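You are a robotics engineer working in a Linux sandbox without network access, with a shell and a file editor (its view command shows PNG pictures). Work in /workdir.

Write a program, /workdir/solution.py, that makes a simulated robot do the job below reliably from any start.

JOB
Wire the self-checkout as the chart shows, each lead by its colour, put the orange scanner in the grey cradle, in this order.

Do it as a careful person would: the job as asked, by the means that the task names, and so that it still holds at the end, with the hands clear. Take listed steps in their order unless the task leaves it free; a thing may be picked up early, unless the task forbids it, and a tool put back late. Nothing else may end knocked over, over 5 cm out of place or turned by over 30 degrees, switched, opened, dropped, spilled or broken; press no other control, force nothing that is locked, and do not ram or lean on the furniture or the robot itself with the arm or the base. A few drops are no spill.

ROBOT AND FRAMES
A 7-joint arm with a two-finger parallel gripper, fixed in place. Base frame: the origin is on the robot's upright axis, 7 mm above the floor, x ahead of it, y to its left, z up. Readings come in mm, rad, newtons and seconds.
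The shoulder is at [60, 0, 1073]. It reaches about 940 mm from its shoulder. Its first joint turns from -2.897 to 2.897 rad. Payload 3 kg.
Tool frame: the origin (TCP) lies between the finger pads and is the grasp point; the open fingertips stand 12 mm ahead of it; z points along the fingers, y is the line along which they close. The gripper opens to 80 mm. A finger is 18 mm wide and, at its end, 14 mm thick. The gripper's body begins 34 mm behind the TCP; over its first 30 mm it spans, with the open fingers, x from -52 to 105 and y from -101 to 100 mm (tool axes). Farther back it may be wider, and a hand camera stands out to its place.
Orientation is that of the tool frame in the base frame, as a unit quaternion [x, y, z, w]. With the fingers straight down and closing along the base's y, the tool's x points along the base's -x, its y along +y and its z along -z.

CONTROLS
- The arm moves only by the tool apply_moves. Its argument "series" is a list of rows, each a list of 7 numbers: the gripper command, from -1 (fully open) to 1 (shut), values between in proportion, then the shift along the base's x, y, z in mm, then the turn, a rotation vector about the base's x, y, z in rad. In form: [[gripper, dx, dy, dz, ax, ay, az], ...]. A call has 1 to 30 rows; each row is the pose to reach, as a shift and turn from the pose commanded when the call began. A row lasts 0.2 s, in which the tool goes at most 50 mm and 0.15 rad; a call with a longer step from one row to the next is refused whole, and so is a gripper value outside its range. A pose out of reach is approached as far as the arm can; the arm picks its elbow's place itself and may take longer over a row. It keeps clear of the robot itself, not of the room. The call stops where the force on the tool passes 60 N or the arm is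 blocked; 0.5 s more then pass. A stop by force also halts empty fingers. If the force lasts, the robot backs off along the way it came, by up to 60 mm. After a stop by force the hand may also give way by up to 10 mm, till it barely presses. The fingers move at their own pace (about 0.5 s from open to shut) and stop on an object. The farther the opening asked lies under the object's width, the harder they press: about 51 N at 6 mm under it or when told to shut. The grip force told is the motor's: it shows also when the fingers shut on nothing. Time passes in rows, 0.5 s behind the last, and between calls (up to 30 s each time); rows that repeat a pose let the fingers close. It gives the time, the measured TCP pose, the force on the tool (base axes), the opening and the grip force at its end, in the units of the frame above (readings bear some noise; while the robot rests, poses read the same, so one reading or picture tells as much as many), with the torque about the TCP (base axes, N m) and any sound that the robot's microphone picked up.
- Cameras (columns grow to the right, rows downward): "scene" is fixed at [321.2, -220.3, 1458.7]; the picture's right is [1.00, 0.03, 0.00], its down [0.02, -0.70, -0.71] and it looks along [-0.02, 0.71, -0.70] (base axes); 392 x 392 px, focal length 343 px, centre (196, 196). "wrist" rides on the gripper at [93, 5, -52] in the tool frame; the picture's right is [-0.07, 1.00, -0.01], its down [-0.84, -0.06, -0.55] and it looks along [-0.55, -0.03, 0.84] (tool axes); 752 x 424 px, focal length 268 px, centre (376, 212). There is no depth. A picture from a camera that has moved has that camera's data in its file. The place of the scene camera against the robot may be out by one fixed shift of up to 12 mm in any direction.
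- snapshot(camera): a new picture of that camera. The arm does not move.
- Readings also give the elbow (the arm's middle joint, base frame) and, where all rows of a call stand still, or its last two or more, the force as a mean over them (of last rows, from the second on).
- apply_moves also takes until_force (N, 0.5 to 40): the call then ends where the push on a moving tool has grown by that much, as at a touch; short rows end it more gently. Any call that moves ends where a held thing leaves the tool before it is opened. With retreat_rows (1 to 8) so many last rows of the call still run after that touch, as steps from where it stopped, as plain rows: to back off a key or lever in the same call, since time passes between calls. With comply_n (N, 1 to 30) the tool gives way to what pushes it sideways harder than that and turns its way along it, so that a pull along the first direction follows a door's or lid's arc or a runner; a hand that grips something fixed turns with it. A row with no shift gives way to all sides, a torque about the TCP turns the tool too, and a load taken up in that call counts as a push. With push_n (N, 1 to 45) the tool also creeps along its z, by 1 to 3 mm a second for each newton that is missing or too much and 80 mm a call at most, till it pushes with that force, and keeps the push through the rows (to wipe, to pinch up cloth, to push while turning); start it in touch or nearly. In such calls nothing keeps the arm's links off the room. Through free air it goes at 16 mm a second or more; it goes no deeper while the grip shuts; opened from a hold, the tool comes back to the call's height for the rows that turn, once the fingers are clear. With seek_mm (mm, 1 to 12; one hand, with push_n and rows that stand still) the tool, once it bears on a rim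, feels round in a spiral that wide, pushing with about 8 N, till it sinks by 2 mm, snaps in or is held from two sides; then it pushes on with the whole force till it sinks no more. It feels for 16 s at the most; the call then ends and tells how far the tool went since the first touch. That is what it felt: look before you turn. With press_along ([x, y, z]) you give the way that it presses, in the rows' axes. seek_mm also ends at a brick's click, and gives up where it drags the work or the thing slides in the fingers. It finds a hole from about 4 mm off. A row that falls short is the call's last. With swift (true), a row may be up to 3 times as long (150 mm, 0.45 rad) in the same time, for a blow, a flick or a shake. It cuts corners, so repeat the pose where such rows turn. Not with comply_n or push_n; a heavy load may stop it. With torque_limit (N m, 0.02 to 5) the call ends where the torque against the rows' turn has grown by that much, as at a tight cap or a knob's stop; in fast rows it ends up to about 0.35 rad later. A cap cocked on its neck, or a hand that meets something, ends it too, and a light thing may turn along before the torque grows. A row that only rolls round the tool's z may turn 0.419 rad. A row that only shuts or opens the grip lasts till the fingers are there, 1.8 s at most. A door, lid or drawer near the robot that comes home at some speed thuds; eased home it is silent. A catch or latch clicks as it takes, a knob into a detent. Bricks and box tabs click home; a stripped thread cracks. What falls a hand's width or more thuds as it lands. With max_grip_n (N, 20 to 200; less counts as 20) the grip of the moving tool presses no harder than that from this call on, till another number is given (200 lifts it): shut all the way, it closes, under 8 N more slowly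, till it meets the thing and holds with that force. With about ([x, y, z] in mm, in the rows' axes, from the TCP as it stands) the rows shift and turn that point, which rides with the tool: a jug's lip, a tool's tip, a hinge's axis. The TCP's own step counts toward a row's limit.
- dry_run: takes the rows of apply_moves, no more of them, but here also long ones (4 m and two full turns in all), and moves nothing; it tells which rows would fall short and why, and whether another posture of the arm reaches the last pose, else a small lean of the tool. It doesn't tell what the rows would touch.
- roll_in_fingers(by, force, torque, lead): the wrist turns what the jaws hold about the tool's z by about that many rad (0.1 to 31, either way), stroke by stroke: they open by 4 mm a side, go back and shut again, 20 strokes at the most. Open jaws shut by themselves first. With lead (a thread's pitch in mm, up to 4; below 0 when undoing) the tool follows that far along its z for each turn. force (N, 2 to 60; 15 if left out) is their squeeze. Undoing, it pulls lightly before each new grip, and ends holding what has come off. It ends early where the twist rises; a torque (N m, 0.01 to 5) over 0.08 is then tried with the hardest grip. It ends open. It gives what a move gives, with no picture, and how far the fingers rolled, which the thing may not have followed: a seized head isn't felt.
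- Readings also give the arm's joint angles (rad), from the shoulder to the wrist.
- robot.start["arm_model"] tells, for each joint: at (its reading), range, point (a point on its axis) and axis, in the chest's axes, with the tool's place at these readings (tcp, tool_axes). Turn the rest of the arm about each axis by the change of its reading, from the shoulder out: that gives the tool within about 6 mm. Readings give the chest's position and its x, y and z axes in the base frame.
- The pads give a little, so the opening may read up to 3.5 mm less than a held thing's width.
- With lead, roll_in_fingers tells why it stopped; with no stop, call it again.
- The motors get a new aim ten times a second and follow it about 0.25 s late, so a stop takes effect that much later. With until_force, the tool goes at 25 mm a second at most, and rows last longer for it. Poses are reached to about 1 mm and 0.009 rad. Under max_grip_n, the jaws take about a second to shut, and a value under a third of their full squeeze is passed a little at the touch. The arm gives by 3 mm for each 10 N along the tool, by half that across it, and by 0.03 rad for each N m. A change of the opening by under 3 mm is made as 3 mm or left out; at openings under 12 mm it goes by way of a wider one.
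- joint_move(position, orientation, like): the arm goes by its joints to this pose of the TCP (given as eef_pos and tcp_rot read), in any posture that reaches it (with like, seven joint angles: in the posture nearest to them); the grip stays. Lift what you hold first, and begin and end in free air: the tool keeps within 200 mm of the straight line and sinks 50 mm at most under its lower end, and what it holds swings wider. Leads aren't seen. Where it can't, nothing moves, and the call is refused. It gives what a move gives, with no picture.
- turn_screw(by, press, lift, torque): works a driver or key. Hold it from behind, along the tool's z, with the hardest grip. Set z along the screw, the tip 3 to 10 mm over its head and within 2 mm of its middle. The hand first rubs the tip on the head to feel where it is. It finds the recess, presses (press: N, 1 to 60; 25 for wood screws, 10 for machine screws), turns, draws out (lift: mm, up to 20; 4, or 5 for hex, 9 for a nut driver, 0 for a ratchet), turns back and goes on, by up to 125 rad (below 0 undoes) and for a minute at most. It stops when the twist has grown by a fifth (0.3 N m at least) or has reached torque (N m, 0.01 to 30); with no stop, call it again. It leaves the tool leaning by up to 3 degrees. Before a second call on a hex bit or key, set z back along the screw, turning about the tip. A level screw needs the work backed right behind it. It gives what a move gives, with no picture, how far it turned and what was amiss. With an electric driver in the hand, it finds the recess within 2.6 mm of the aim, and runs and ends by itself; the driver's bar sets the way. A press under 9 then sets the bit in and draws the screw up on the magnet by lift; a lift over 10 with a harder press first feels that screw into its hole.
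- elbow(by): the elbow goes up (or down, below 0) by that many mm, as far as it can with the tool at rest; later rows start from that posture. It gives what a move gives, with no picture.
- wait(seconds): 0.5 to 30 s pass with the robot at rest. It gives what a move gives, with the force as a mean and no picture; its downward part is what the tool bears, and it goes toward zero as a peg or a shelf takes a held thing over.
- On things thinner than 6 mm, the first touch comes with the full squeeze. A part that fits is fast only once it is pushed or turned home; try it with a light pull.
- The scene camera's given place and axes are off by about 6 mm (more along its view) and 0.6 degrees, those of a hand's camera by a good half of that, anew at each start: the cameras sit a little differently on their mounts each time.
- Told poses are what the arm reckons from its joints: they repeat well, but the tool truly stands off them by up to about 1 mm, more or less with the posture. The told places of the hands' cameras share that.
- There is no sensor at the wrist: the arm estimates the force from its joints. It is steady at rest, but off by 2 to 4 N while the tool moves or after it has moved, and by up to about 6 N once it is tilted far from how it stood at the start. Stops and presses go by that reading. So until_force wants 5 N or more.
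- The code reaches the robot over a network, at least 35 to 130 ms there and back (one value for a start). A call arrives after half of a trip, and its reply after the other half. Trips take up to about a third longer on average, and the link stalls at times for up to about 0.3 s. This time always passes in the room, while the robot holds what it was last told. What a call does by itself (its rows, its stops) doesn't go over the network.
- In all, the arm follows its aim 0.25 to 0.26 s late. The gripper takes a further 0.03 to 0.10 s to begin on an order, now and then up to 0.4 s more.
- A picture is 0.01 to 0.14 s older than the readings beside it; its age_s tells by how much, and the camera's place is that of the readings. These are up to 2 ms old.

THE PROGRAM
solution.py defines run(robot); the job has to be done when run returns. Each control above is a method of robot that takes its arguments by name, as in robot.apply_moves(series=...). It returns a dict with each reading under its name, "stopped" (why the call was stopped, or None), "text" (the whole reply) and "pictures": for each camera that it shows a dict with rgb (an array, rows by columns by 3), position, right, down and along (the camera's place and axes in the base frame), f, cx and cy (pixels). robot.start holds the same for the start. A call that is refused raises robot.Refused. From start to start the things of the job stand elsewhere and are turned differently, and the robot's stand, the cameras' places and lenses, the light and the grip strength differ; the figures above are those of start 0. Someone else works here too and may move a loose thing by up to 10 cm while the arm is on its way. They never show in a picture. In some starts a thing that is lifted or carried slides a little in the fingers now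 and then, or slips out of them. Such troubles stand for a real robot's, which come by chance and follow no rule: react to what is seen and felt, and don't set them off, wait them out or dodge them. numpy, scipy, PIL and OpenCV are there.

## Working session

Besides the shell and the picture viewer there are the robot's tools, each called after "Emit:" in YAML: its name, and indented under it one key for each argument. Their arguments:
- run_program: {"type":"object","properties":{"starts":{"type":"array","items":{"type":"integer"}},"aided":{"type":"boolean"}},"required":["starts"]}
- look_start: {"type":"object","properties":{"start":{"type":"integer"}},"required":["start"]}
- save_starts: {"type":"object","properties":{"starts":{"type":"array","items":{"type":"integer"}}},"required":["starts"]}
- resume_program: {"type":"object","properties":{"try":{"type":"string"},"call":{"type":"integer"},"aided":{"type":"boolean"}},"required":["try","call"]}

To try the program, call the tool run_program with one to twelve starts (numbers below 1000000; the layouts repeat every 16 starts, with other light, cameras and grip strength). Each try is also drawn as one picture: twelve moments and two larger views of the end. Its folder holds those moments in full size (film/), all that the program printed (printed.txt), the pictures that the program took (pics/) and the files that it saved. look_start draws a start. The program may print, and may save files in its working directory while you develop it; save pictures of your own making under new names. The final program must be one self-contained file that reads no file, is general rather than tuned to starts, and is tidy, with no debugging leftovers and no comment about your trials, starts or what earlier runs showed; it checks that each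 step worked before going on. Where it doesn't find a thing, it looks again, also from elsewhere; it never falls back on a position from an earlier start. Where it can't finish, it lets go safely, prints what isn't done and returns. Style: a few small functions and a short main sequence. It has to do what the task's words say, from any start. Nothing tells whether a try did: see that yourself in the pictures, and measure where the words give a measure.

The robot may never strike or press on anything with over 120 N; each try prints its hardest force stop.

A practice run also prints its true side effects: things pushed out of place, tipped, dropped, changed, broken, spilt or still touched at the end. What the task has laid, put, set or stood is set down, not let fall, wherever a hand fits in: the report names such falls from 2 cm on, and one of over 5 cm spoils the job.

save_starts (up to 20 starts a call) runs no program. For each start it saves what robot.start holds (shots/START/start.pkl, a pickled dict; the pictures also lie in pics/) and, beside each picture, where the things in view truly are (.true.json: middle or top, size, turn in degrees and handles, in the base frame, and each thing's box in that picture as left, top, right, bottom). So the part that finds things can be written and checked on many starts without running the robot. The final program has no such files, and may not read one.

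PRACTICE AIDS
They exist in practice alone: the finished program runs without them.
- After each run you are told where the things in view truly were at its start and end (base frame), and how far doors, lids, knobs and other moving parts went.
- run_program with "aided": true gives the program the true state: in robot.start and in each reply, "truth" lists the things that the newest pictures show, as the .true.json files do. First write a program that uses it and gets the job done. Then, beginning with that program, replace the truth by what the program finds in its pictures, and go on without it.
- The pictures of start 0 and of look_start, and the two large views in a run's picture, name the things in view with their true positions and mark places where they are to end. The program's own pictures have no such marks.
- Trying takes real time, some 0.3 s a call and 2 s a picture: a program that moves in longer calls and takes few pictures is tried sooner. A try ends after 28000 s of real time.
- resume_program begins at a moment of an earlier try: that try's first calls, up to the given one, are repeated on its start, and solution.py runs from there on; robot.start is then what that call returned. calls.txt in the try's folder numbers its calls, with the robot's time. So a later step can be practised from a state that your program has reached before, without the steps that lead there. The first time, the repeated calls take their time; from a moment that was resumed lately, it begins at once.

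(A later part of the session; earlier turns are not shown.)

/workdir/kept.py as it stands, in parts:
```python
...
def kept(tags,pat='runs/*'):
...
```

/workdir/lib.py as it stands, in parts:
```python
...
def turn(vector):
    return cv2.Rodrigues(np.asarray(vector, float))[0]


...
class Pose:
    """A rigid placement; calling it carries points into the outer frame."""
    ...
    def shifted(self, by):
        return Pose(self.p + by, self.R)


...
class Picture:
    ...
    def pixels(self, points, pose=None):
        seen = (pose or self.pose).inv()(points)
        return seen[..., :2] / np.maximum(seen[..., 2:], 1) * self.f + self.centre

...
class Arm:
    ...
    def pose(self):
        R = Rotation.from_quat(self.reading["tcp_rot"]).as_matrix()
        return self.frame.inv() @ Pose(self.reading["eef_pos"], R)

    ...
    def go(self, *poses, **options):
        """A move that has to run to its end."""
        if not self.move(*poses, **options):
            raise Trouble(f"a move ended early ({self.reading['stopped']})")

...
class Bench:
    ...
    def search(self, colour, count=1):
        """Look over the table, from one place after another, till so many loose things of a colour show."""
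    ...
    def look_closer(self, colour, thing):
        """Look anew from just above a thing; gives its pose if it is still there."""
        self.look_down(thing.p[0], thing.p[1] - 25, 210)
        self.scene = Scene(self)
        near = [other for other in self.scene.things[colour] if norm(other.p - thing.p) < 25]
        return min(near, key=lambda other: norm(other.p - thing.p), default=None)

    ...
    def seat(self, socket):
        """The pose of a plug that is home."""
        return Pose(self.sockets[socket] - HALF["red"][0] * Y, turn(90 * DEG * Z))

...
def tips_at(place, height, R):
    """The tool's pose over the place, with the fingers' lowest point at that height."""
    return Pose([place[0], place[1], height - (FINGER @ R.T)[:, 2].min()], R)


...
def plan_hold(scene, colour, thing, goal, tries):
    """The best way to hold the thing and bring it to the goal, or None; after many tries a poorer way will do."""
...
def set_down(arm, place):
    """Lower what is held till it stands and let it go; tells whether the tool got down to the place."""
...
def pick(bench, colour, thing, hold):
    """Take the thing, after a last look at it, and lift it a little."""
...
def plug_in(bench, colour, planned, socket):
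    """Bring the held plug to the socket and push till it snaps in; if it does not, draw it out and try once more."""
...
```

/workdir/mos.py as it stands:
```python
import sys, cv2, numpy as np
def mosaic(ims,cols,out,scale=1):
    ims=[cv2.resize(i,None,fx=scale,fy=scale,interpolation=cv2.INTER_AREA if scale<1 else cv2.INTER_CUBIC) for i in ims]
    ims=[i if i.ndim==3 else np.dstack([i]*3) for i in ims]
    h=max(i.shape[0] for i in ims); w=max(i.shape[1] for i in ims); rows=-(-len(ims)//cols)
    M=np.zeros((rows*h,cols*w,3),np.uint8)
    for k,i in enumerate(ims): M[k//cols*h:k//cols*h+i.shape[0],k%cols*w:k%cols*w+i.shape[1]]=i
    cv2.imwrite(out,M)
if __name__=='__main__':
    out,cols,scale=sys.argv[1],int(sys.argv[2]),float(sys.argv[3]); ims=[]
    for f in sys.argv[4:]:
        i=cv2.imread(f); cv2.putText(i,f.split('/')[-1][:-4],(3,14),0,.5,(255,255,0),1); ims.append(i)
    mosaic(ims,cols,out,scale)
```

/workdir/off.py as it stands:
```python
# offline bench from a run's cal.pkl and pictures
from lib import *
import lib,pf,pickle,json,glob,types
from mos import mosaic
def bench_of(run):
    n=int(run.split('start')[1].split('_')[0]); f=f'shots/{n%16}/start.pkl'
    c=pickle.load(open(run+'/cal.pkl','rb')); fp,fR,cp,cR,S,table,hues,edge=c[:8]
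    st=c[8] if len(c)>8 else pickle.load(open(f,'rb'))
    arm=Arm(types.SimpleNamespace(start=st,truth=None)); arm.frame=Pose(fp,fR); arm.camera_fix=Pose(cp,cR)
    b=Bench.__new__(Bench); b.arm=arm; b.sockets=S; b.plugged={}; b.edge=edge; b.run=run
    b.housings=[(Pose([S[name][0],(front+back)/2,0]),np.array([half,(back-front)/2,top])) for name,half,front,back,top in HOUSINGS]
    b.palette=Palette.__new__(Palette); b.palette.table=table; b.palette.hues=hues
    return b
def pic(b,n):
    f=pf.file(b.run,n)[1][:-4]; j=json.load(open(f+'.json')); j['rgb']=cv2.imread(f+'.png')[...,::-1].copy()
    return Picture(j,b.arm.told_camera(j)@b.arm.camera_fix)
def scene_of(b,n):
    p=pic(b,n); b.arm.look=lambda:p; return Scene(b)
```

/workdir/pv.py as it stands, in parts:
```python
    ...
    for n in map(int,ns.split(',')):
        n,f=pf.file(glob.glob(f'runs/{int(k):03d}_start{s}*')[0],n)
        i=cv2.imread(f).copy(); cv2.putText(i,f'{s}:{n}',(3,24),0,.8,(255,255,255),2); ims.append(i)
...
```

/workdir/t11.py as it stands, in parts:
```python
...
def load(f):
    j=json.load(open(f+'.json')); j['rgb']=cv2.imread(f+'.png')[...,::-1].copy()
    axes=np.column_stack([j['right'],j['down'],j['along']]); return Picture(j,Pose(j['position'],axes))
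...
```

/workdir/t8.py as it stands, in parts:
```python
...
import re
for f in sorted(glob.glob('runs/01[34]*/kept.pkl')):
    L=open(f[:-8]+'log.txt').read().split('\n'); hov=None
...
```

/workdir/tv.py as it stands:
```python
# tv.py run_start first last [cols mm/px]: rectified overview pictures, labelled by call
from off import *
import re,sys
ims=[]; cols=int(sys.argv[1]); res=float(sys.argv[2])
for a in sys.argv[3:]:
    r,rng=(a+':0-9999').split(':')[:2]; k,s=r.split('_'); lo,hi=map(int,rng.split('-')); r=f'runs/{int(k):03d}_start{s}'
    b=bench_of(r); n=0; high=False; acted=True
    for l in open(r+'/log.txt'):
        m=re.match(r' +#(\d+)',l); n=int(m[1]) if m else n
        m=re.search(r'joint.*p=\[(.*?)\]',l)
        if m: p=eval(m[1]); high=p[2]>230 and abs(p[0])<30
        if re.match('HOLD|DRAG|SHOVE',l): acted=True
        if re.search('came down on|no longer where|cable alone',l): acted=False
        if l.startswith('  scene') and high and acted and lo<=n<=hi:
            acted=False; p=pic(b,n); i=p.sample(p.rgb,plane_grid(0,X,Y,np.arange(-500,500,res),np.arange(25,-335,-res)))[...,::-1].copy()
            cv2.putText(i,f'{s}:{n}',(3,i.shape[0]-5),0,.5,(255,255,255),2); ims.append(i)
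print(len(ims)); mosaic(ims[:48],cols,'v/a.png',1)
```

Emit:
run_program:
  starts: [128,129,130,131,134,136,137,141]
  aided: true

```text
start 128: the program ran to its end; ended at 708 s after 347 calls; force stops 0; side effects: none; picture: runs/057_start128/film.png
truly, at the start (base frame, mm): red lead middle [428.0, 97.0, 733.0]; red plug middle [331.0, 230.0, 739.0], turned 34.0 degrees; red plug middle [414.0, 240.0, 739.0], turned 15.0 degrees; yellow lead middle [85.0, 654.0, 736.0]; yellow plug middle [196.0, 591.0, 739.0], turned -145.0 degrees; yellow plug middle [243.0, 604.0, 739.0], turned -112.0 degrees; green lead middle [200.0, 607.0, 737.0]; green plug middle [288.0, 484.0, 739.0], turned -132.0 degrees; green plug middle [325.0, 525.0, 739.0], turned -132.0 degrees; blue lead middle [592.0, 294.0, 736.0]; blue plug middle [450.0, 341.0, 740.0], turned 77.0 degrees; blue plug middle [471.0, 388.0, 740.0], turned 83.0 degrees; orange scanner middle [365.0, 386.0, 746.0], turned -47.0 degrees; grey cradle top [360.0, 698.0, 779.0], turned -47.0 degrees
truly, at the end (base frame, mm): red lead middle [209.0, 574.0, 748.0]; red plug middle [382.0, 554.0, 763.0], turned -49.0 degrees; red plug middle [202.0, 748.0, 763.0], turned -47.0 degrees; yellow lead middle [250.0, 484.0, 743.0]; yellow plug middle [410.0, 525.0, 763.0], turned -48.0 degrees; yellow plug middle [301.0, 642.0, 763.0], turned -46.0 degrees; green lead middle [440.0, 291.0, 745.0]; green plug middle [575.0, 350.0, 763.0], turned -47.0 degrees; green plug middle [465.0, 467.0, 763.0], turned -46.0 degrees; blue lead middle [499.0, 265.0, 745.0]; blue plug middle [675.0, 245.0, 763.0], turned -47.0 degrees; blue plug middle [494.0, 439.0, 763.0], turned -46.0 degrees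; orange scanner middle [361.0, 698.0, 792.0], turned 133.0 degrees; grey cradle top [360.0, 698.0, 779.0], turned -47.0 degrees
RESULT 8 True

start 129: the program ran to its end; ended at 1731 s after 966 calls; force stops 1, the hardest at 60 N; side effects: none; picture: runs/057_start129/film.png
truly, at the start (base frame, mm): red lead middle [572.0, 84.0, 743.0]; red plug middle [457.0, 189.0, 745.0], turned 30.0 degrees; red plug middle [505.0, 216.0, 745.0], turned 31.0 degrees; yellow lead middle [232.0, 486.0, 744.0]; yellow plug middle [377.0, 410.0, 745.0], turned -94.0 degrees; yellow plug middle [378.0, 492.0, 745.0], turned -103.0 degrees; green lead middle [166.0, 466.0, 745.0]; green plug middle [209.0, 305.0, 745.0], turned -164.0 degrees; green plug middle [216.0, 360.0, 747.0], turned 168.0 degrees; blue lead middle [502.0, 152.0, 742.0]; blue plug middle [358.0, 210.0, 746.0], turned 58.0 degrees; blue plug middle [387.0, 256.0, 746.0], turned 58.0 degrees; orange scanner middle [542.0, 300.0, 752.0], turned 29.0 degrees; grey cradle top [415.0, 578.0, 785.0], turned -44.0 degrees
truly, at the end (base frame, mm): red lead middle [305.0, 466.0, 749.0]; red plug middle [445.0, 436.0, 770.0], turned -43.0 degrees; red plug middle [253.0, 620.0, 769.0], turned -45.0 degrees; yellow lead middle [356.0, 235.0, 745.0]; yellow plug middle [444.0, 253.0, 750.0], turned 85.0 degrees; yellow plug middle [482.0, 310.0, 745.0], turned -99.0 degrees; green lead middle [140.0, 611.0, 744.0]; green plug middle [149.0, 506.0, 745.0], turned -144.0 degrees; green plug middle [172.0, 445.0, 747.0], turned 176.0 degrees; blue lead middle [660.0, 166.0, 751.0]; blue plug middle [753.0, 143.0, 769.0], turned -44.0 degrees; blue plug middle [562.0, 327.0, 769.0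], turned -43.0 degrees; orange scanner middle [416.0, 579.0, 798.0], turned 135.0 degrees; grey cradle top [415.0, 578.0, 785.0], turned -44.0 degrees
RESULT 4 True

start 130: the program ran to its end; ended at 818 s after 383 calls; force stops 0; side effects: none; picture: runs/057_start130/film.png
truly, at the start (base frame, mm): red lead middle [595.0, 132.0, 743.0]; red plug middle [477.0, 138.0, 747.0], turned 96.0 degrees; red plug middle [449.0, 231.0, 747.0], turned 54.0 degrees; yellow lead middle [240.0, 551.0, 743.0]; yellow plug middle [340.0, 425.0, 747.0], turned -137.0 degrees; yellow plug middle [332.0, 455.0, 747.0], turned -119.0 degrees; green lead middle [245.0, 370.0, 744.0]; green plug middle [352.0, 243.0, 747.0], turned -164.0 degrees; green plug middle [311.0, 270.0, 747.0], turned -133.0 degrees; blue lead middle [613.0, 162.0, 745.0]; blue plug middle [518.0, 213.0, 748.0], turned 8.0 degrees; blue plug middle [508.0, 307.0, 748.0], turned 46.0 degrees; orange scanner middle [427.0, 347.0, 754.0], turned -10.0 degrees; grey cradle top [393.0, 634.0, 787.0], turned -40.0 degrees
truly, at the end (base frame, mm): red lead middle [291.0, 517.0, 757.0]; red plug middle [433.0, 495.0, 771.0], turned -40.0 degrees; red plug middle [228.0, 663.0, 770.0], turned -40.0 degrees; yellow lead middle [320.0, 419.0, 753.0]; yellow plug middle [464.0, 469.0, 771.0], turned 140.0 degrees; yellow plug middle [340.0, 571.0, 771.0], turned -40.0 degrees; green lead middle [505.0, 249.0, 753.0]; green plug middle [648.0, 316.0, 770.0], turned -40.0 degrees; green plug middle [526.0, 418.0, 771.0], turned -39.0 degrees; blue lead middle [585.0, 219.0, 754.0]; blue plug middle [558.0, 394.0, 770.0], turned 142.0 degrees; blue plug middle [762.0, 225.0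, 770.0], turned 140.0 degrees; orange scanner middle [394.0, 633.0, 800.0], turned 140.0 degrees; grey cradle top [393.0, 634.0, 787.0], turned -40.0 degrees; wiring chart middle [693.0, 653.0, 865.0], turned -36.0 degrees
RESULT 8 True

start 131: the program ran to its end; ended at 745 s after 359 calls; force stops 0; side effects: none; picture: runs/057_start131/film.png
truly, at the start (base frame, mm): red lead middle [575.0, 148.0, 747.0]; red plug middle [463.0, 203.0, 748.0], turned 82.0 degrees; red plug middle [471.0, 279.0, 748.0], turned 32.0 degrees; yellow lead middle [399.0, 634.0, 744.0]; yellow plug middle [370.0, 497.0, 748.0], turned 140.0 degrees; yellow plug middle [464.0, 496.0, 748.0], turned -173.0 degrees; green lead middle [226.0, 479.0, 744.0]; green plug middle [322.0, 368.0, 748.0], turned -114.0 degrees; green plug middle [357.0, 405.0, 748.0], turned -114.0 degrees; blue lead middle [665.0, 154.0, 746.0]; blue plug middle [584.0, 265.0, 749.0], turned -31.0 degrees; blue plug middle [640.0, 304.0, 749.0], turned 48.0 degrees; orange scanner middle [511.0, 361.0, 755.0], turned 128.0 degrees; grey cradle top [534.0, 649.0, 788.0], turned -51.0 degrees
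truly, at the end (base frame, mm): red lead middle [354.0, 528.0, 755.0]; red plug middle [379.0, 711.0, 772.0], turned -50.0 degrees; red plug middle [545.0, 505.0, 772.0], turned -51.0 degrees; yellow lead middle [431.0, 443.0, 753.0]; yellow plug middle [470.0, 598.0, 771.0], turned -50.0 degrees; yellow plug middle [568.0, 473.0, 771.0], turned -53.0 degrees; green lead middle [566.0, 246.0, 752.0]; green plug middle [719.0, 285.0, 772.0], turned -51.0 degrees; green plug middle [619.0, 411.0, 771.0], turned -51.0 degrees; blue lead middle [636.0, 209.0, 756.0]; blue plug middle [645.0, 380.0, 772.0], turned 129.0 degrees; blue plug middle [811.0, 174.0, 772.0], turned 128.0 degrees; orange scanner middle [535.0, 649.0, 801.0], turned 129.0 degrees; grey cradle top [534.0, 649.0, 788.0], turned -51.0 degrees
RESULT 8 True

start 134: the program ran to its end; ended at 980 s after 481 calls; force stops 0; side effects: none; picture: runs/057_start134/film.png
truly, at the start (base frame, mm): red lead middle [456.0, -209.0, 750.0]; red plug middle [443.0, -57.0, 752.0], turned -5.0 degrees; red plug middle [498.0, -62.0, 752.0], turned -6.0 degrees; yellow lead middle [466.0, 295.0, 749.0]; yellow plug middle [505.0, 133.0, 752.0], turned -132.0 degrees; yellow plug middle [553.0, 194.0, 752.0], turned -176.0 degrees; green lead middle [415.0, 137.0, 750.0]; green plug middle [403.0, -30.0, 752.0], turned 164.0 degrees; green plug middle [400.0, 13.0, 752.0], turned 172.0 degrees; blue lead middle [474.0, -290.0, 751.0]; blue plug middle [545.0, -179.0, 755.0], turned -17.0 degrees; blue plug middle [571.0, -162.0, 753.0], turned -26.0 degrees; orange scanner middle [585.0, -30.0, 759.0], turned -163.0 degrees; grey cradle top [691.0, 207.0, 792.0], turned -91.0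 degrees
truly, at the end (base frame, mm): red lead middle [521.0, 222.0, 757.0]; red plug middle [608.0, 87.0, 776.0], turned -91.0 degrees; red plug middle [612.0, 353.0, 776.0], turned -92.0 degrees; yellow lead middle [493.0, 142.0, 755.0]; yellow plug middle [608.0, 48.0, 775.0], turned 89.0 degrees; yellow plug middle [610.0, 208.0, 776.0], turned -91.0 degrees; green lead middle [460.0, -118.0, 757.0]; green plug middle [605.0, -192.0, 776.0], turned -91.0 degrees; green plug middle [607.0, -32.0, 775.0], turned -91.0 degrees; blue lead middle [496.0, -205.0, 757.0]; blue plug middle [605.0, -337.0, 776.0], turned -91.0 degrees; blue plug middle [608.0, -73.0, 776.0], turned -90.0 degrees; orange scanner middle [691.0, 208.0, 805.0], turned -88.0 degrees; grey cradle top [691.0, 207.0, 792.0], turned -91.0 degrees
RESULT 8 True

start 136: the program ran to its end; ended at 816 s after 382 calls; force stops 0; side effects: none; picture: runs/057_start136/film.png
truly, at the start (base frame, mm): red lead middle [571.0, 252.0, 744.0]; red plug middle [435.0, 309.0, 747.0], turned 74.0 degrees; red plug middle [457.0, 352.0, 747.0], turned 65.0 degrees; yellow lead middle [150.0, 714.0, 744.0]; yellow plug middle [308.0, 642.0, 747.0], turned -78.0 degrees; yellow plug middle [270.0, 729.0, 747.0], turned -140.0 degrees; green lead middle [98.0, 707.0, 745.0]; green plug middle [154.0, 585.0, 747.0], turned -111.0 degrees; green plug middle [210.0, 592.0, 748.0], turned -166.0 degrees; blue lead middle [625.0, 368.0, 744.0]; blue plug middle [461.0, 401.0, 748.0], turned 89.0 degrees; blue plug middle [540.0, 477.0, 748.0], turned 90.0 degrees; orange scanner middle [419.0, 519.0, 754.0], turned 125.0 degrees; grey cradle top [404.0, 787.0, 787.0], turned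 -46.0 degrees
truly, at the end (base frame, mm): red lead middle [291.0, 678.0, 752.0]; red plug middle [428.0, 644.0, 772.0], turned -46.0 degrees; red plug middle [245.0, 834.0, 771.0], turned -46.0 degrees; yellow lead middle [350.0, 657.0, 751.0]; yellow plug middle [346.0, 730.0, 772.0], turned -45.0 degrees; yellow plug middle [457.0, 615.0, 772.0], turned -46.0 degrees; green lead middle [469.0, 394.0, 752.0]; green plug middle [623.0, 442.0, 771.0], turned -46.0 degrees; green plug middle [511.0, 557.0, 772.0], turned -46.0 degrees; blue lead middle [525.0, 351.0, 753.0]; blue plug middle [541.0, 529.0, 771.0], turned -45.0 degrees; blue plug middle [725.0, 338.0, 771.0], turned -46.0 degrees; orange scanner middle [406.0, 787.0, 800.0], turned 135.0 degrees
RESULT 8 True

start 137: the program ran to its end; ended at 812 s after 375 calls; force stops 0; side effects: none; picture: runs/057_start137/film.png
truly, at the start (base frame, mm): red lead middle [375.0, 205.0, 745.0]; red plug middle [246.0, 282.0, 748.0], turned 33.0 degrees; red plug middle [290.0, 336.0, 748.0], turned 47.0 degrees; yellow lead middle [111.0, 583.0, 746.0]; yellow plug middle [203.0, 423.0, 748.0], turned -142.0 degrees; yellow plug middle [233.0, 564.0, 748.0], turned -171.0 degrees; green lead middle [146.0, 508.0, 745.0]; green plug middle [272.0, 449.0, 748.0], turned -144.0 degrees; green plug middle [279.0, 482.0, 748.0], turned -131.0 degrees; blue lead middle [392.0, 270.0, 745.0]; blue plug middle [251.0, 336.0, 749.0], turned 55.0 degrees; blue plug middle [283.0, 381.0, 749.0], turned 55.0 degrees; orange scanner middle [325.0, 522.0, 755.0], turned -130.0 degrees; grey cradle top [305.0, 691.0, 788.0], turned -43.0 degrees
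truly, at the end (base frame, mm): red lead middle [146.0, 543.0, 752.0]; red plug middle [143.0, 730.0, 771.0], turned -42.0 degrees; red plug middle [336.0, 549.0, 772.0], turned -43.0 degrees; yellow lead middle [267.0, 575.0, 762.0]; yellow plug middle [249.0, 631.0, 773.0], turned -44.0 degrees; yellow plug middle [365.0, 521.0, 773.0], turned -43.0 degrees; green lead middle [483.0, 342.0, 752.0]; green plug middle [424.0, 467.0, 771.0], turned -44.0 degrees; green plug middle [540.0, 356.0, 772.0], turned -43.0 degrees; blue lead middle [552.0, 278.0, 753.0]; blue plug middle [646.0, 258.0, 771.0], turned -44.0 degrees; blue plug middle [455.0, 440.0, 772.0], turned -42.0 degrees; orange scanner middle [308.0, 690.0, 801.0], turned -43.0 degrees; grey cradle top [305.0, 691.0, 788.0], turned -43.0 degrees
RESULT 8 True

start 141: the program ran to its end; ended at 1736 s after 932 calls; force stops 1, the hardest at 77 N; side effects: none; picture: runs/057_start141/film.png
truly, at the start (base frame, mm): red lead middle [495.0, 313.0, 741.0]; red plug middle [345.0, 346.0, 744.0], turned 67.0 degrees; red plug middle [367.0, 396.0, 744.0], turned 67.0 degrees; yellow lead middle [158.0, 689.0, 740.0]; yellow plug middle [285.0, 596.0, 744.0], turned -132.0 degrees; yellow plug middle [290.0, 634.0, 744.0], turned -130.0 degrees; green lead middle [150.0, 583.0, 740.0]; green plug middle [260.0, 451.0, 744.0], turned -107.0 degrees; green plug middle [243.0, 536.0, 744.0], turned -141.0 degrees; blue lead middle [570.0, 318.0, 743.0]; blue plug middle [471.0, 395.0, 745.0], turned 25.0 degrees; blue plug middle [494.0, 472.0, 745.0], turned 10.0 degrees; orange scanner middle [426.0, 494.0, 751.0], turned 112.0 degrees; grey cradle top [428.0, 752.0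, 784.0], turned -49.0 degrees
truly, at the end (base frame, mm): red lead middle [318.0, 620.0, 750.0]; red plug middle [445.0, 608.0, 768.0], turned -48.0 degrees; red plug middle [271.0, 808.0, 768.0], turned -47.0 degrees; yellow lead middle [443.0, 447.0, 763.0]; yellow plug middle [546.0, 269.0, 752.0], turned -91.0 degrees; yellow plug middle [471.0, 577.0, 767.0], turned 132.0 degrees; green lead middle [522.0, 450.0, 750.0]; green plug middle [523.0, 517.0, 768.0], turned -49.0 degrees; green plug middle [628.0, 396.0, 768.0], turned -50.0 degrees; blue lead middle [533.0, 300.0, 750.0]; blue plug middle [724.0, 288.0, 768.0], turned 130.0 degrees; blue plug middle [551.0, 488.0, 768.0], turned 131.0 degrees; orange scanner middle [428.0, 750.0, 797.0], turned 131.0 degrees; grey cradle top [428.0, 752.0, 784.0], turned -49.0 degrees; wiring chart middle [644.0, 778.0, 867.0], turned -52.0 degrees
RESULT 7 True
```

```bash
cd /workdir && ./st runs/057* | cut -c1-330; grep -h "^LIFT" runs/057*/log.txt | awk '{gsub(/[\[\]]/," "); printf "(%d %d,%d s%d r%d) ",$2,$5,$6,$8,$10}'
```

```text
128: oDg Dy U y+ y+ r+ r+ Db b+ b+ gL + g+ o=8 True
129: S oDg Dy yW20 fl W0 !(yellow thing) yL - R- fast:False !(the fingers) Dy yW12 !(yellow thing) yW12 !(yellow thing) yW12 !(yellow thing) yW12 !(yellow thing) yW12 !(yellow thing) yW12 !(yellow thing) rL + r- <#406 STOP> R- fast:False + b+ b+ gsh gsh gsh gsh gsh gsh gsh gsh gsh gsh yW12 !(yellow thing) yW12 !(yellow thing) yW
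130: oDg Dy yL + y+ rL + r+ b+ b!(on something) Db U b+ gL + g+ o=8 True
131: oDg U y+ Dy Dy y+ rL + r+ Db b+ b+ gL + g+ o=8 True
134: S S oDg Dy yL - R+ y- R+ rL + r+ bW13 !(blue thing) b- R+ b- R+ gL - R+ g- R+ o=8 True
136: oDg Dg Dy !(cable alone) Dy yL + y+ rL + r+ Db b+ b+ gL + g+ o=8 True
137: S S oDg U yL + y+ rL + r+ b+ b+ gL + g+ o=8 True
141: oDg !(cable alone) Dg Dg !(cable alone) Dy yL <#130 STOP> !(its way) yW21 fl W19 !(yellow thing) y+ yW21 fl W20 !(yellow thing) Dy U <#228 thud> y- R- fast:False !(the fingers) U y- R- fast:False !(tool got)) U y- R- !(tool got)) y- R- fast:False - !(the reader) y- R- !(tool got)) y- R- !(tool got)) y- R- !(tool got)) Dy !(
(-284 0,-186 s3 r-34) (-379 30,-124 s-181 r126) (203 15,-139 s8 r-50) (-340 30,-171 s-198 r127) (226 30,-171 s-3 r-52) (-322 -30,-171 s15 r-50) (250 30,-156 s-44 r-45) (-273 0,-171 s10 r-46) (-408 0,-169 s-170 r139) (272 0,-169 s4 r-40) (-381 -30,-169 s15 r-41) (-197 30,-171 s-216 r146) (147 30,-171 s-20 r-32) (-125 -30,-171 s-30 r-31) (-318 30,-111 s-177 r144) (186 30,-111 s14 r-35) (-297 -30,-171 s51 r-30) (-253 15,-156 s-221 r148) (163 15,-156 s-26 r-31) (-171 -30,-171 s1 r-30) 
```

```bash
cd /workdir && ./sm runs/057_start141 | cut -c300-1500; ./seg 57_141 122 134 190; python3 tv.py 4 2.6 57_129:0-330 57_141:0-420
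```

```text
e | #96 yellow [-200 -115] 11 reader | #98 yellow [-176 -144] 8 reader | DRAG yellow 2 slack 474 [-236 -121] [120 -120] tilt 0 | #115 yellow [-145 -130] 42 reader | H 3 -8 1 30 0 A18 | LIFT [-253 -156 590] [15 -156 6] -221 [54 148] | <reach> | <STOP 77N #130> | !#130 arm was stopped on its way | SETDOWN [0 0 -4] | #140 yellow [-77 -117] -43 port 2 | H 2 -3 1 30 0 A10 | WIDTH 211 | FLAT [-2 4 2] 19 | WIDTH 192 | !#156 fingers did not shut squarely on yellow thing | #163 yellow [52 -160] 21 port 2 | H 0 -3 1 30 0 A10 | ok | #191 yellow [-96 -113] -62 reader | H 14 -8 1 30 0 A18 | WIDTH 208 | FLAT [-1 4 -1] 20 | WIDTH 196 | !#207 fingers did not shut squarely on yellow thing | #214 yellow [-97 -112] -60 reader | DRAG yellow 5 slack 457 [-115 -62] [-85 -85] tilt 0 | <thud> | #233 yellow [-190 -163] -48 reader | H 27 -8 5 30 0 A18 | SLID [8 0 11] 15 | PUSH [-1 -4 1] 0 | ROCK [0 -6 1] 0 | FAST False [0 -12 0] | !#270 yellow thing has slipped out or sits badly in fingers | #280 yellow [-231 -148] -53 reader | H 10 -3 1 30 -12 A28 | SLID [20 0 8] 13 | PUSH [0 -6 3] 0 | ROCK [0 -6 2] 0 | FAST False [0 -12 0] | !#326 a move ended early (stopped in row 4: force on tool change | SETDOWN [0 0 13
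#122 p=[-150.8 -134.7 15.5] F=[1.2 -3.6 0.5] w=16.8/57.1 {'max_grip_n': 200} 1
#123 p=[-150.5 -134.5 50.6] F=[2.2 -1.5 0.5] w=16.8/57.4 3
LIFT [-253.38 -156.    590.39] [  15. -156.    6.] -221.3646177981293 [ 54.12 148.16]
#124 p=[-253.4 -156.4 590.2] F=[3.0 -0.9 0.6] w=16.9/57.2 {uf12} 30
#125 p=[-2.1 -155.7 590.7] F=[-0.2 -3.4 1.7] w=16.9/57.5 30
#126 p=[-2.0 -155.8 590.7] F=[-0.3 -3.3 1.4] w=16.9/56.8 2
#127 p=[-232.2 -156.4 314.9] F=[0.7 -2.3 2.4] w=16.8/57.1 30
#128 p=[-432.3 -156.0 76.0] F=[1.2 -1.2 0.8] w=16.8/57.2 26
#129 p=[-274.1 -107.4 95.3] F=[1.0 -3.4 -0.2] w=16.8/57.8 {uf24} 21 out of reach approached as far as the arm can: row 11 (row 11: joint 7 at its end (1 is at the shoulder); short by 8.0 mm 
#130 joint p=[-109.6 -86.5 19.2] F=[3.7 -11.2 7.7] w=16.8/57.1 0  stopped:  passed its limit at 77 N 
Trying again: the arm was stopped on its way
#131 p=[-75.4 -110.5 59.8] F=[0.7 -2.7 1.4] w=16.8/57.4 {uf10} 10 
#132 p=[-75.5 -110.8 34.4] F=[2.6 -3.2 1.2] w=16.8/57.3 {uf9} 6 
#133 p=[-75.7 -110.4 16.9] F=[2.0 -2.7 0.5] w=16.8/57.8 {uf6} 13  stopped in row 12:  
SETDOWN [-0.29  0.12 -3.65]
#134 p=[-75.7 -110.4 16.9] F=[1.6 -2.7 -0.1] w=31.8/0.3 1 
22
```

View /workdir/v/a.png

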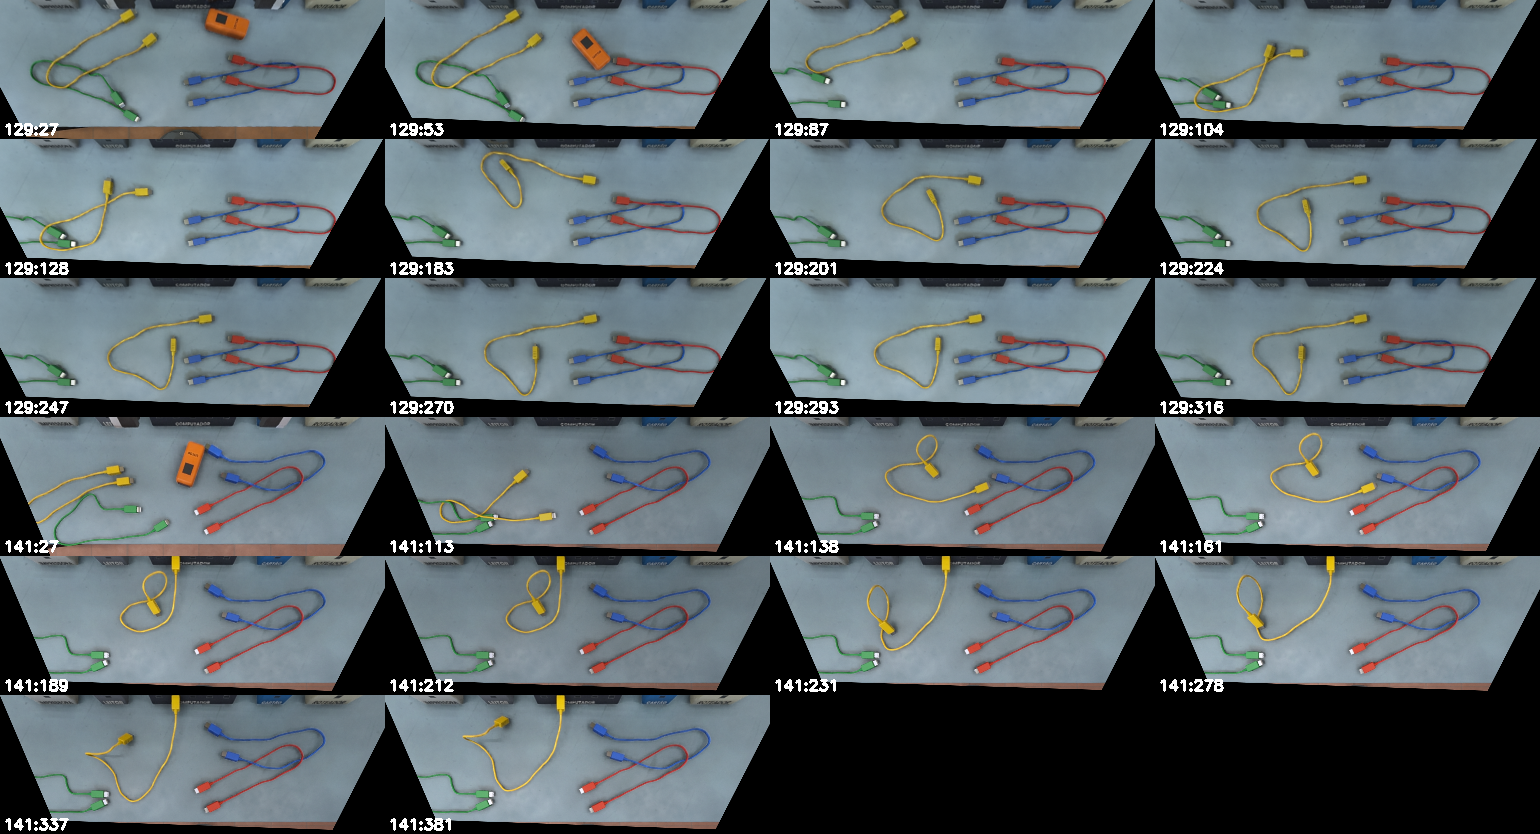

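```bash
cd /workdir && python3 t21.py 1 57 | sed -E 's/ +/ /g; s/\[ /[/g' | grep "^129"; ./seg 57_129 386 418 125 | grep -v "snap wrist"; ./sm runs/057_start129 | grep -o "#[0-9]* green.*" | cut -c1-420
```

```text
129:149 y -199 -- seek -12.5 [0.3 -9.8 2.1] [1. -22. 8.] end [-0.6 -3.5 3.2] true [0.6 -0.3 -1.8] [0.77 -3.98 1.81] 0 32.0
129:391 r -80 -- -9.1 [-0.4 -3.8 1.7] [0. -30. 6.] end [-0.4 -3.8 1.7] true [0. 0.2 0.8] [-0.38 -23.12 -4.79] 0 32.1
#386 p=[41.7 -150.7 52.9] F=[-1.9 -2.2 -0.9] w=17.2/32.1 3
#387 p=[-79.8 -58.9 71.9] F=[-1.1 -1.7 -0.6] w=17.2/32.1 {uf24} 16
~expected red at [-79.8 -55.9 59.8] pitch 0.1 score 0.78 true-off [0.0 0.2 0.8] dyaw -1 tilt 85 h 16
~held red at [-79.9 -55.3 59.5] pitch -3.0 score 0.79 true-off [-0.6 0.1 1.1] dyaw 0 tilt 85 h 16
#389 p=[-79.6 -35.8 55.8] F=[-1.1 -2.0 1.6] w=17.2/32.1 2
#390 p=[-79.6 -31.8 42.1] F=[-0.7 -1.3 1.7] w=17.2/32.2 {uf8} 4
#391 p=[-80.1 -28.1 41.9] F=[-0.9 -0.3 1.0] w=17.2/31.7 {uf9} 9 stopped in row 4:  
#392 p=[-80.0 -25.5 43.2] F=[-0.2 -8.7 3.0] w=17.2/32.3 3
#393 p=[-80.4 -25.0 43.3] F=[0.7 -16.8 5.3] w=17.2/32.0 2
#394 p=[-80.2 -24.2 43.4] F=[-0.3 -20.0 6.4] w=17.2/32.4 1
#395 p=[-80.3 -24.1 43.4] F=[-0.3 -2.3 0.4] w=17.2/31.9 1
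#396 p=[-80.3 -24.0 43.8] F=[0.4 -19.3 2.3] w=17.2/31.5 4
#397 p=[-80.3 -23.9 43.8] F=[1.2 -23.4 3.4] w=17.2/32.1 1
#398 p=[-80.2 -23.3 43.7] F=[0.0 -27.0 4.9] w=17.2/32.4 1
#399 p=[-80.2 -22.8 43.7] F=[0.5 -29.9 5.8] w=17.2/31.7 1
#400 p=[-80.2 -22.8 43.7] F=[1.4 -3.9 1.4] w=17.2/32.6 1
PUSH [-0.37 -3.83  1.67] 0
#401 p=[-80.4 -22.6 43.8] F=[-0.5 -1.5 0.7] w=23.0/0.0 1
#402 p=[-80.7 -63.9 32.9] F=[-0.9 -1.0 -0.2] w=23.0/0.1 5
#403 p=[-80.5 -64.3 33.1] F=[-0.9 -1.0 -0.4] w=10.1/0.0 1
#404 p=[-80.8 -46.4 29.8] F=[-1.2 -2.2 -0.4] w=10.1/0.2 {uf12} 10 stopped in row 9:  
#405 p=[-80.8 -46.0 29.1] F=[-1.9 -16.6 -0.3] w=10.1/0.2 4
#406 p=[-80.9 -45.8 28.4] F=[-1.2 -3.4 0.0] w=10.1/0.3 4  stopped in row 4:  passed its limit at 60 N 
#407 p=[-80.8 -45.7 28.4] F=[-0.8 -2.2 -0.2] w=10.1/0.4 1 
ROCK [ -0.38 -23.12  -4.79] 0
#408 p=[-81.1 -48.1 28.4] F=[-1.1 -1.2 0.7] w=10.1/0.0 1 
#409 p=[-81.1 -48.1 28.4] F=[-1.2 -1.3 0.7] w=23.0/0.1 1 
#410 p=[-79.7 -21.4 42.6] F=[-1.2 -1.2 -0.2] w=23.0/0.1 {uf10} 7 
#411 p=[-79.5 -21.4 42.6] F=[-0.6 -1.7 -0.4] w=16.8/31.9 1 
#412 p=[-79.6 -30.6 42.4] F=[-0.9 -0.3 0.4] w=16.8/31.9 {uf14} 10 
FAST False [  0.19 -11.63   0.37]
#413 p=[-79.5 -58.2 72.1] F=[-1.0 -1.0 -1.3] w=16.8/31.7 {uf40} 10 
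#414 joint p=[-80.1 -58.9 72.3] F=[-1.3 -0.1 -0.5] w=16.8/32.2 0 
~expected red at [-80.1 -55.9 60.2] pitch 0.2 score 0.64 true-off [-2.8 -0.0 -3.6] dyaw 0 tilt 95 h 16
~held red at [-80.2 -58.5 55.2] pitch 5.7 score 0.82 true-off [-0.0 -0.1 1.4] dyaw -0 tilt 95 h 16
SLID [-2.68  0.14 -4.98] -5.419979900151339
#416 p=[-80.2 -31.8 60.7] F=[-1.4 -1.2 0.3] w=16.8/31.9 2 
#417 p=[-79.3 -27.4 46.8] F=[-1.2 -1.0 0.4] w=16.8/31.8 {uf8} 4 
#418 p=[-79.9 -21.9 46.3] F=[-0.9 -2.1 -0.2] w=16.8/32.4 {uf9} 9  stopped in row 8:  
#501 green [-326 -245] -2 terminal | #503 green [-349 -217] -32 terminal | H 7 -8 1 24 0 A10 | SHIFT [-345 -154 6] 0 | SETDOWN [0 0 -4] | #521 green [-339 -158] -31 terminal | #523 green [-325 -244] -1 terminal | H 0 -3 1 30 0 A10 | SHIFT [-285 -199 6] 0 | SETDOWN [0 0 -5] | #540 green [-284 -200] -33 terminal | #542 green [-325 -244] 0 terminal | H 0 -3 1 30 0 A10 | SHIFT [-270 -154 6] 0 | SETDOWN [0 -1 -5] | #559 g
```

```bash
cd /workdir && cat > t24.py <<'EOF'
from off import *
import sys
ims=[]
for a in sys.argv[1:]:
    r,ns=a.split(':'); k,s=r.split('_'); r=f'runs/{int(k):03d}_start{s}'; b=bench_of(r); K=pickle.load(open(r+'/kept.pkl','rb'))
    for n in map(int,ns.split(',')):
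        i=min(range(len(K)),key=lambda i:abs(K[i][1]-n)+1000*(K[i][0]!='held'))
        for e in K[i-1:i+1]:
            p=pic(b,e[1]); c=p.pixels(Pose(e[5],e[6])(5*X)); h=45 if e[0]=='hover' else 70
            im=cv2.resize(cv2.getRectSubPix(p.rgb,(2*h,2*h),tuple(map(float,c))),(250,250),interpolation=cv2.INTER_CUBIC)[...,::-1].copy()
            cv2.putText(im,f'{s}:{e[1]}',(3,15),0,.5,(255,255,255),2); ims.append(im)
mosaic(ims,6,'v/a.png',1)
EOF
python3 t24.py 57_129:146 57_128:120,150 45_134:336,250 57_129:388
```

```text
(no output)
```

View /workdir/v/a.png

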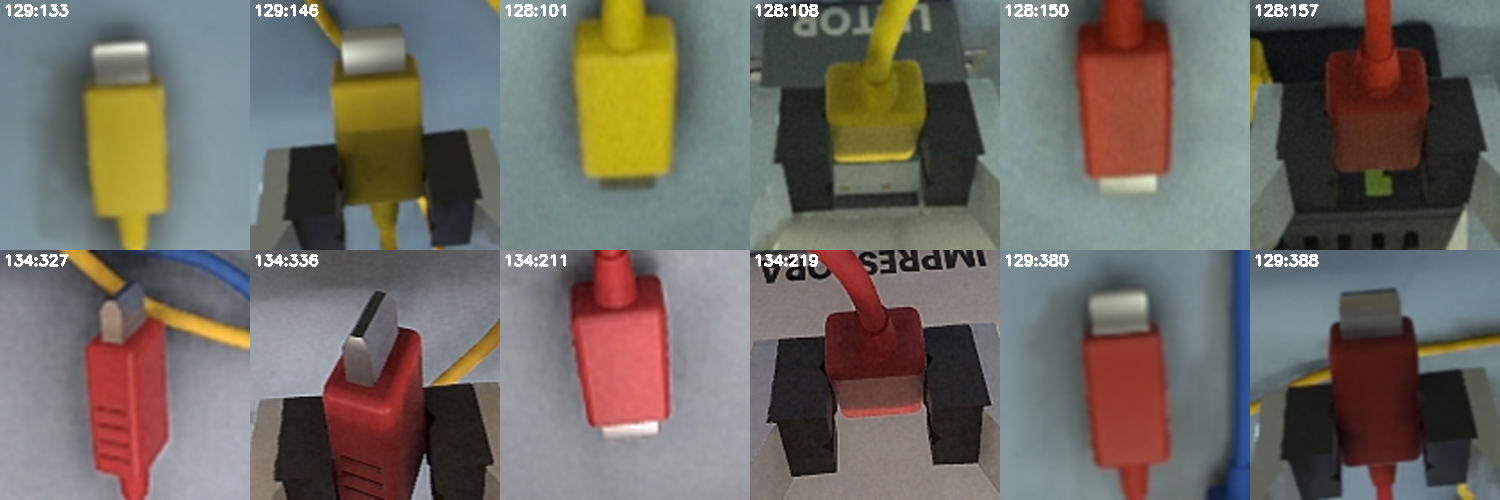

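```bash
cd /workdir && ./seg 57_129 134 160 125 | grep "~\|seek\|max_grip"; cat > resume.txt <<'EOF'
dict(run='052_start131',code='''
sc=b.search('red',2); plug=b.look_closer('red',max(sc.things['red'],key=lambda p:p.p[1]))
hold=plan_hold(b.scene,'red',plug,b.seat('printer'),0); pick(b,'red',plug,hold)
top=Pose([-200,-170,590],turn(np.pi*Z))@hold.tool
arm.go(top.shifted(400*X),top,step=20,rest=6)
arm.go(top.shifted(560*X-520*Z),step=12)
set_down(arm,tips_at(arm.pose.p,6,arm.pose.R))
sc=b.search('red',2); plug=b.look_closer('red',min(sc.things['red'],key=lambda p:p.p[0]))
hold=plan_hold(b.scene,'red',plug,b.seat('port 1'),5); pick(b,'red',plug,hold); plug_in(b,'red',hold.tool,'port 1')
''',**{'in':'13'})
EOF
```

```text
#136 p=[-137.8 -114.4 15.8] F=[-0.8 -1.9 -0.4] w=17.6/17.2 {'max_grip_n': 20} 1
#137 p=[-137.8 -114.4 15.8] F=[-0.7 -2.0 -0.3] w=17.2/32.1 {'max_grip_n': 200} 1
~expected yellow at [-199.9 -55.8 59.4] pitch 0.1 score 0.62 true-off [0.6 -0.3 -1.8] dyaw 179 tilt 92 h 14
~held yellow at [-199.1 -54.6 55.0] pitch 4.2 score 0.74 true-off [-0.5 0.4 2.6] dyaw 180 tilt 92 h 14
#154 p=[-200.0 -31.0 44.0] F=[-0.2 -5.7 1.5] w=17.2/31.7 {'push_n': 12 'seek_mm': 4} 4 the tool went since the first touch: [
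```

Emit:
resume_program:
  try: "052_start131"
  call: 259
  aided: true

```text
start 131: the program ran to its end; ended at 573 s after 46 calls; force stops 0; side effects: none; picture: runs/058_start131/film.png
truly, at the start (base frame, mm): red lead middle [575.0, 148.0, 747.0]; red plug middle [463.0, 203.0, 748.0], turned 82.0 degrees; red plug middle [471.0, 279.0, 748.0], turned 32.0 degrees; yellow lead middle [399.0, 634.0, 744.0]; yellow plug middle [370.0, 497.0, 748.0], turned 140.0 degrees; yellow plug middle [464.0, 496.0, 748.0], turned -173.0 degrees; green lead middle [226.0, 479.0, 744.0]; green plug middle [322.0, 368.0, 748.0], turned -114.0 degrees; green plug middle [357.0, 405.0, 748.0], turned -114.0 degrees; blue lead middle [665.0, 154.0, 746.0]; blue plug middle [584.0, 265.0, 749.0], turned -31.0 degrees; blue plug middle [640.0, 304.0, 749.0], turned 48.0 degrees; orange scanner middle [511.0, 361.0, 755.0], turned 128.0 degrees; grey cradle top [534.0, 649.0, 788.0], turned -51.0 degrees
truly, at the end (base frame, mm): red lead middle [583.0, 266.0, 758.0]; red plug middle [545.0, 505.0, 772.0], turned 129.0 degrees; red plug middle [673.0, 96.0, 751.0], turned -35.0 degrees; yellow lead middle [415.0, 452.0, 756.0]; yellow plug middle [570.0, 473.0, 771.0], turned 128.0 degrees; yellow plug middle [470.0, 599.0, 772.0], turned 129.0 degrees; green lead middle [136.0, 698.0, 744.0]; green plug middle [195.0, 552.0, 748.0], turned -131.0 degrees; green plug middle [246.0, 602.0, 748.0], turned -154.0 degrees; blue lead middle [623.0, 143.0, 744.0]; blue plug middle [580.0, 264.0, 749.0], turned -46.0 degrees; blue plug middle [636.0, 306.0, 749.0], turned 24.0 degrees; grey cradle top [534.0, 649.0, 788.0], turned -51.0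 degrees
RESULT 3 False
```

```bash
cd /workdir && ./sm runs/058*; grep "~" runs/058*/log.txt | grep -v END; python3 tv.py 3 2 58_131
```

```text
058_start131 H 3 -8 1 30 0 B18 | SETDOWN [0 1 -2] | H 0 -3 1 30 0 B10 | ok | RESULT 3 False 573
  ~hover red at [49.5, -214.6, 6.0] pitch 0.0 score 0.98 true-off [-0.4, 0.1, -0.5] dyaw -1 tilt 90 h 12
  ~hover red at [-63.8, -175.1, 6.0] pitch 0.0 score 0.98 true-off [-1.5, 0.5, -0.5] dyaw 179 tilt 90 h 12
  ~expected red at [-80.1, -55.3, 59.6] pitch 0.1 score 0.91 true-off [-1.5, -1.1, -1.1] dyaw -180 tilt 90 h 12
  ~held red at [-80.4, -56.2, 60.2] pitch -0.2 score 0.91 true-off [-0.7, -1.3, -1.7] dyaw -180 tilt 90 h 12
3
```

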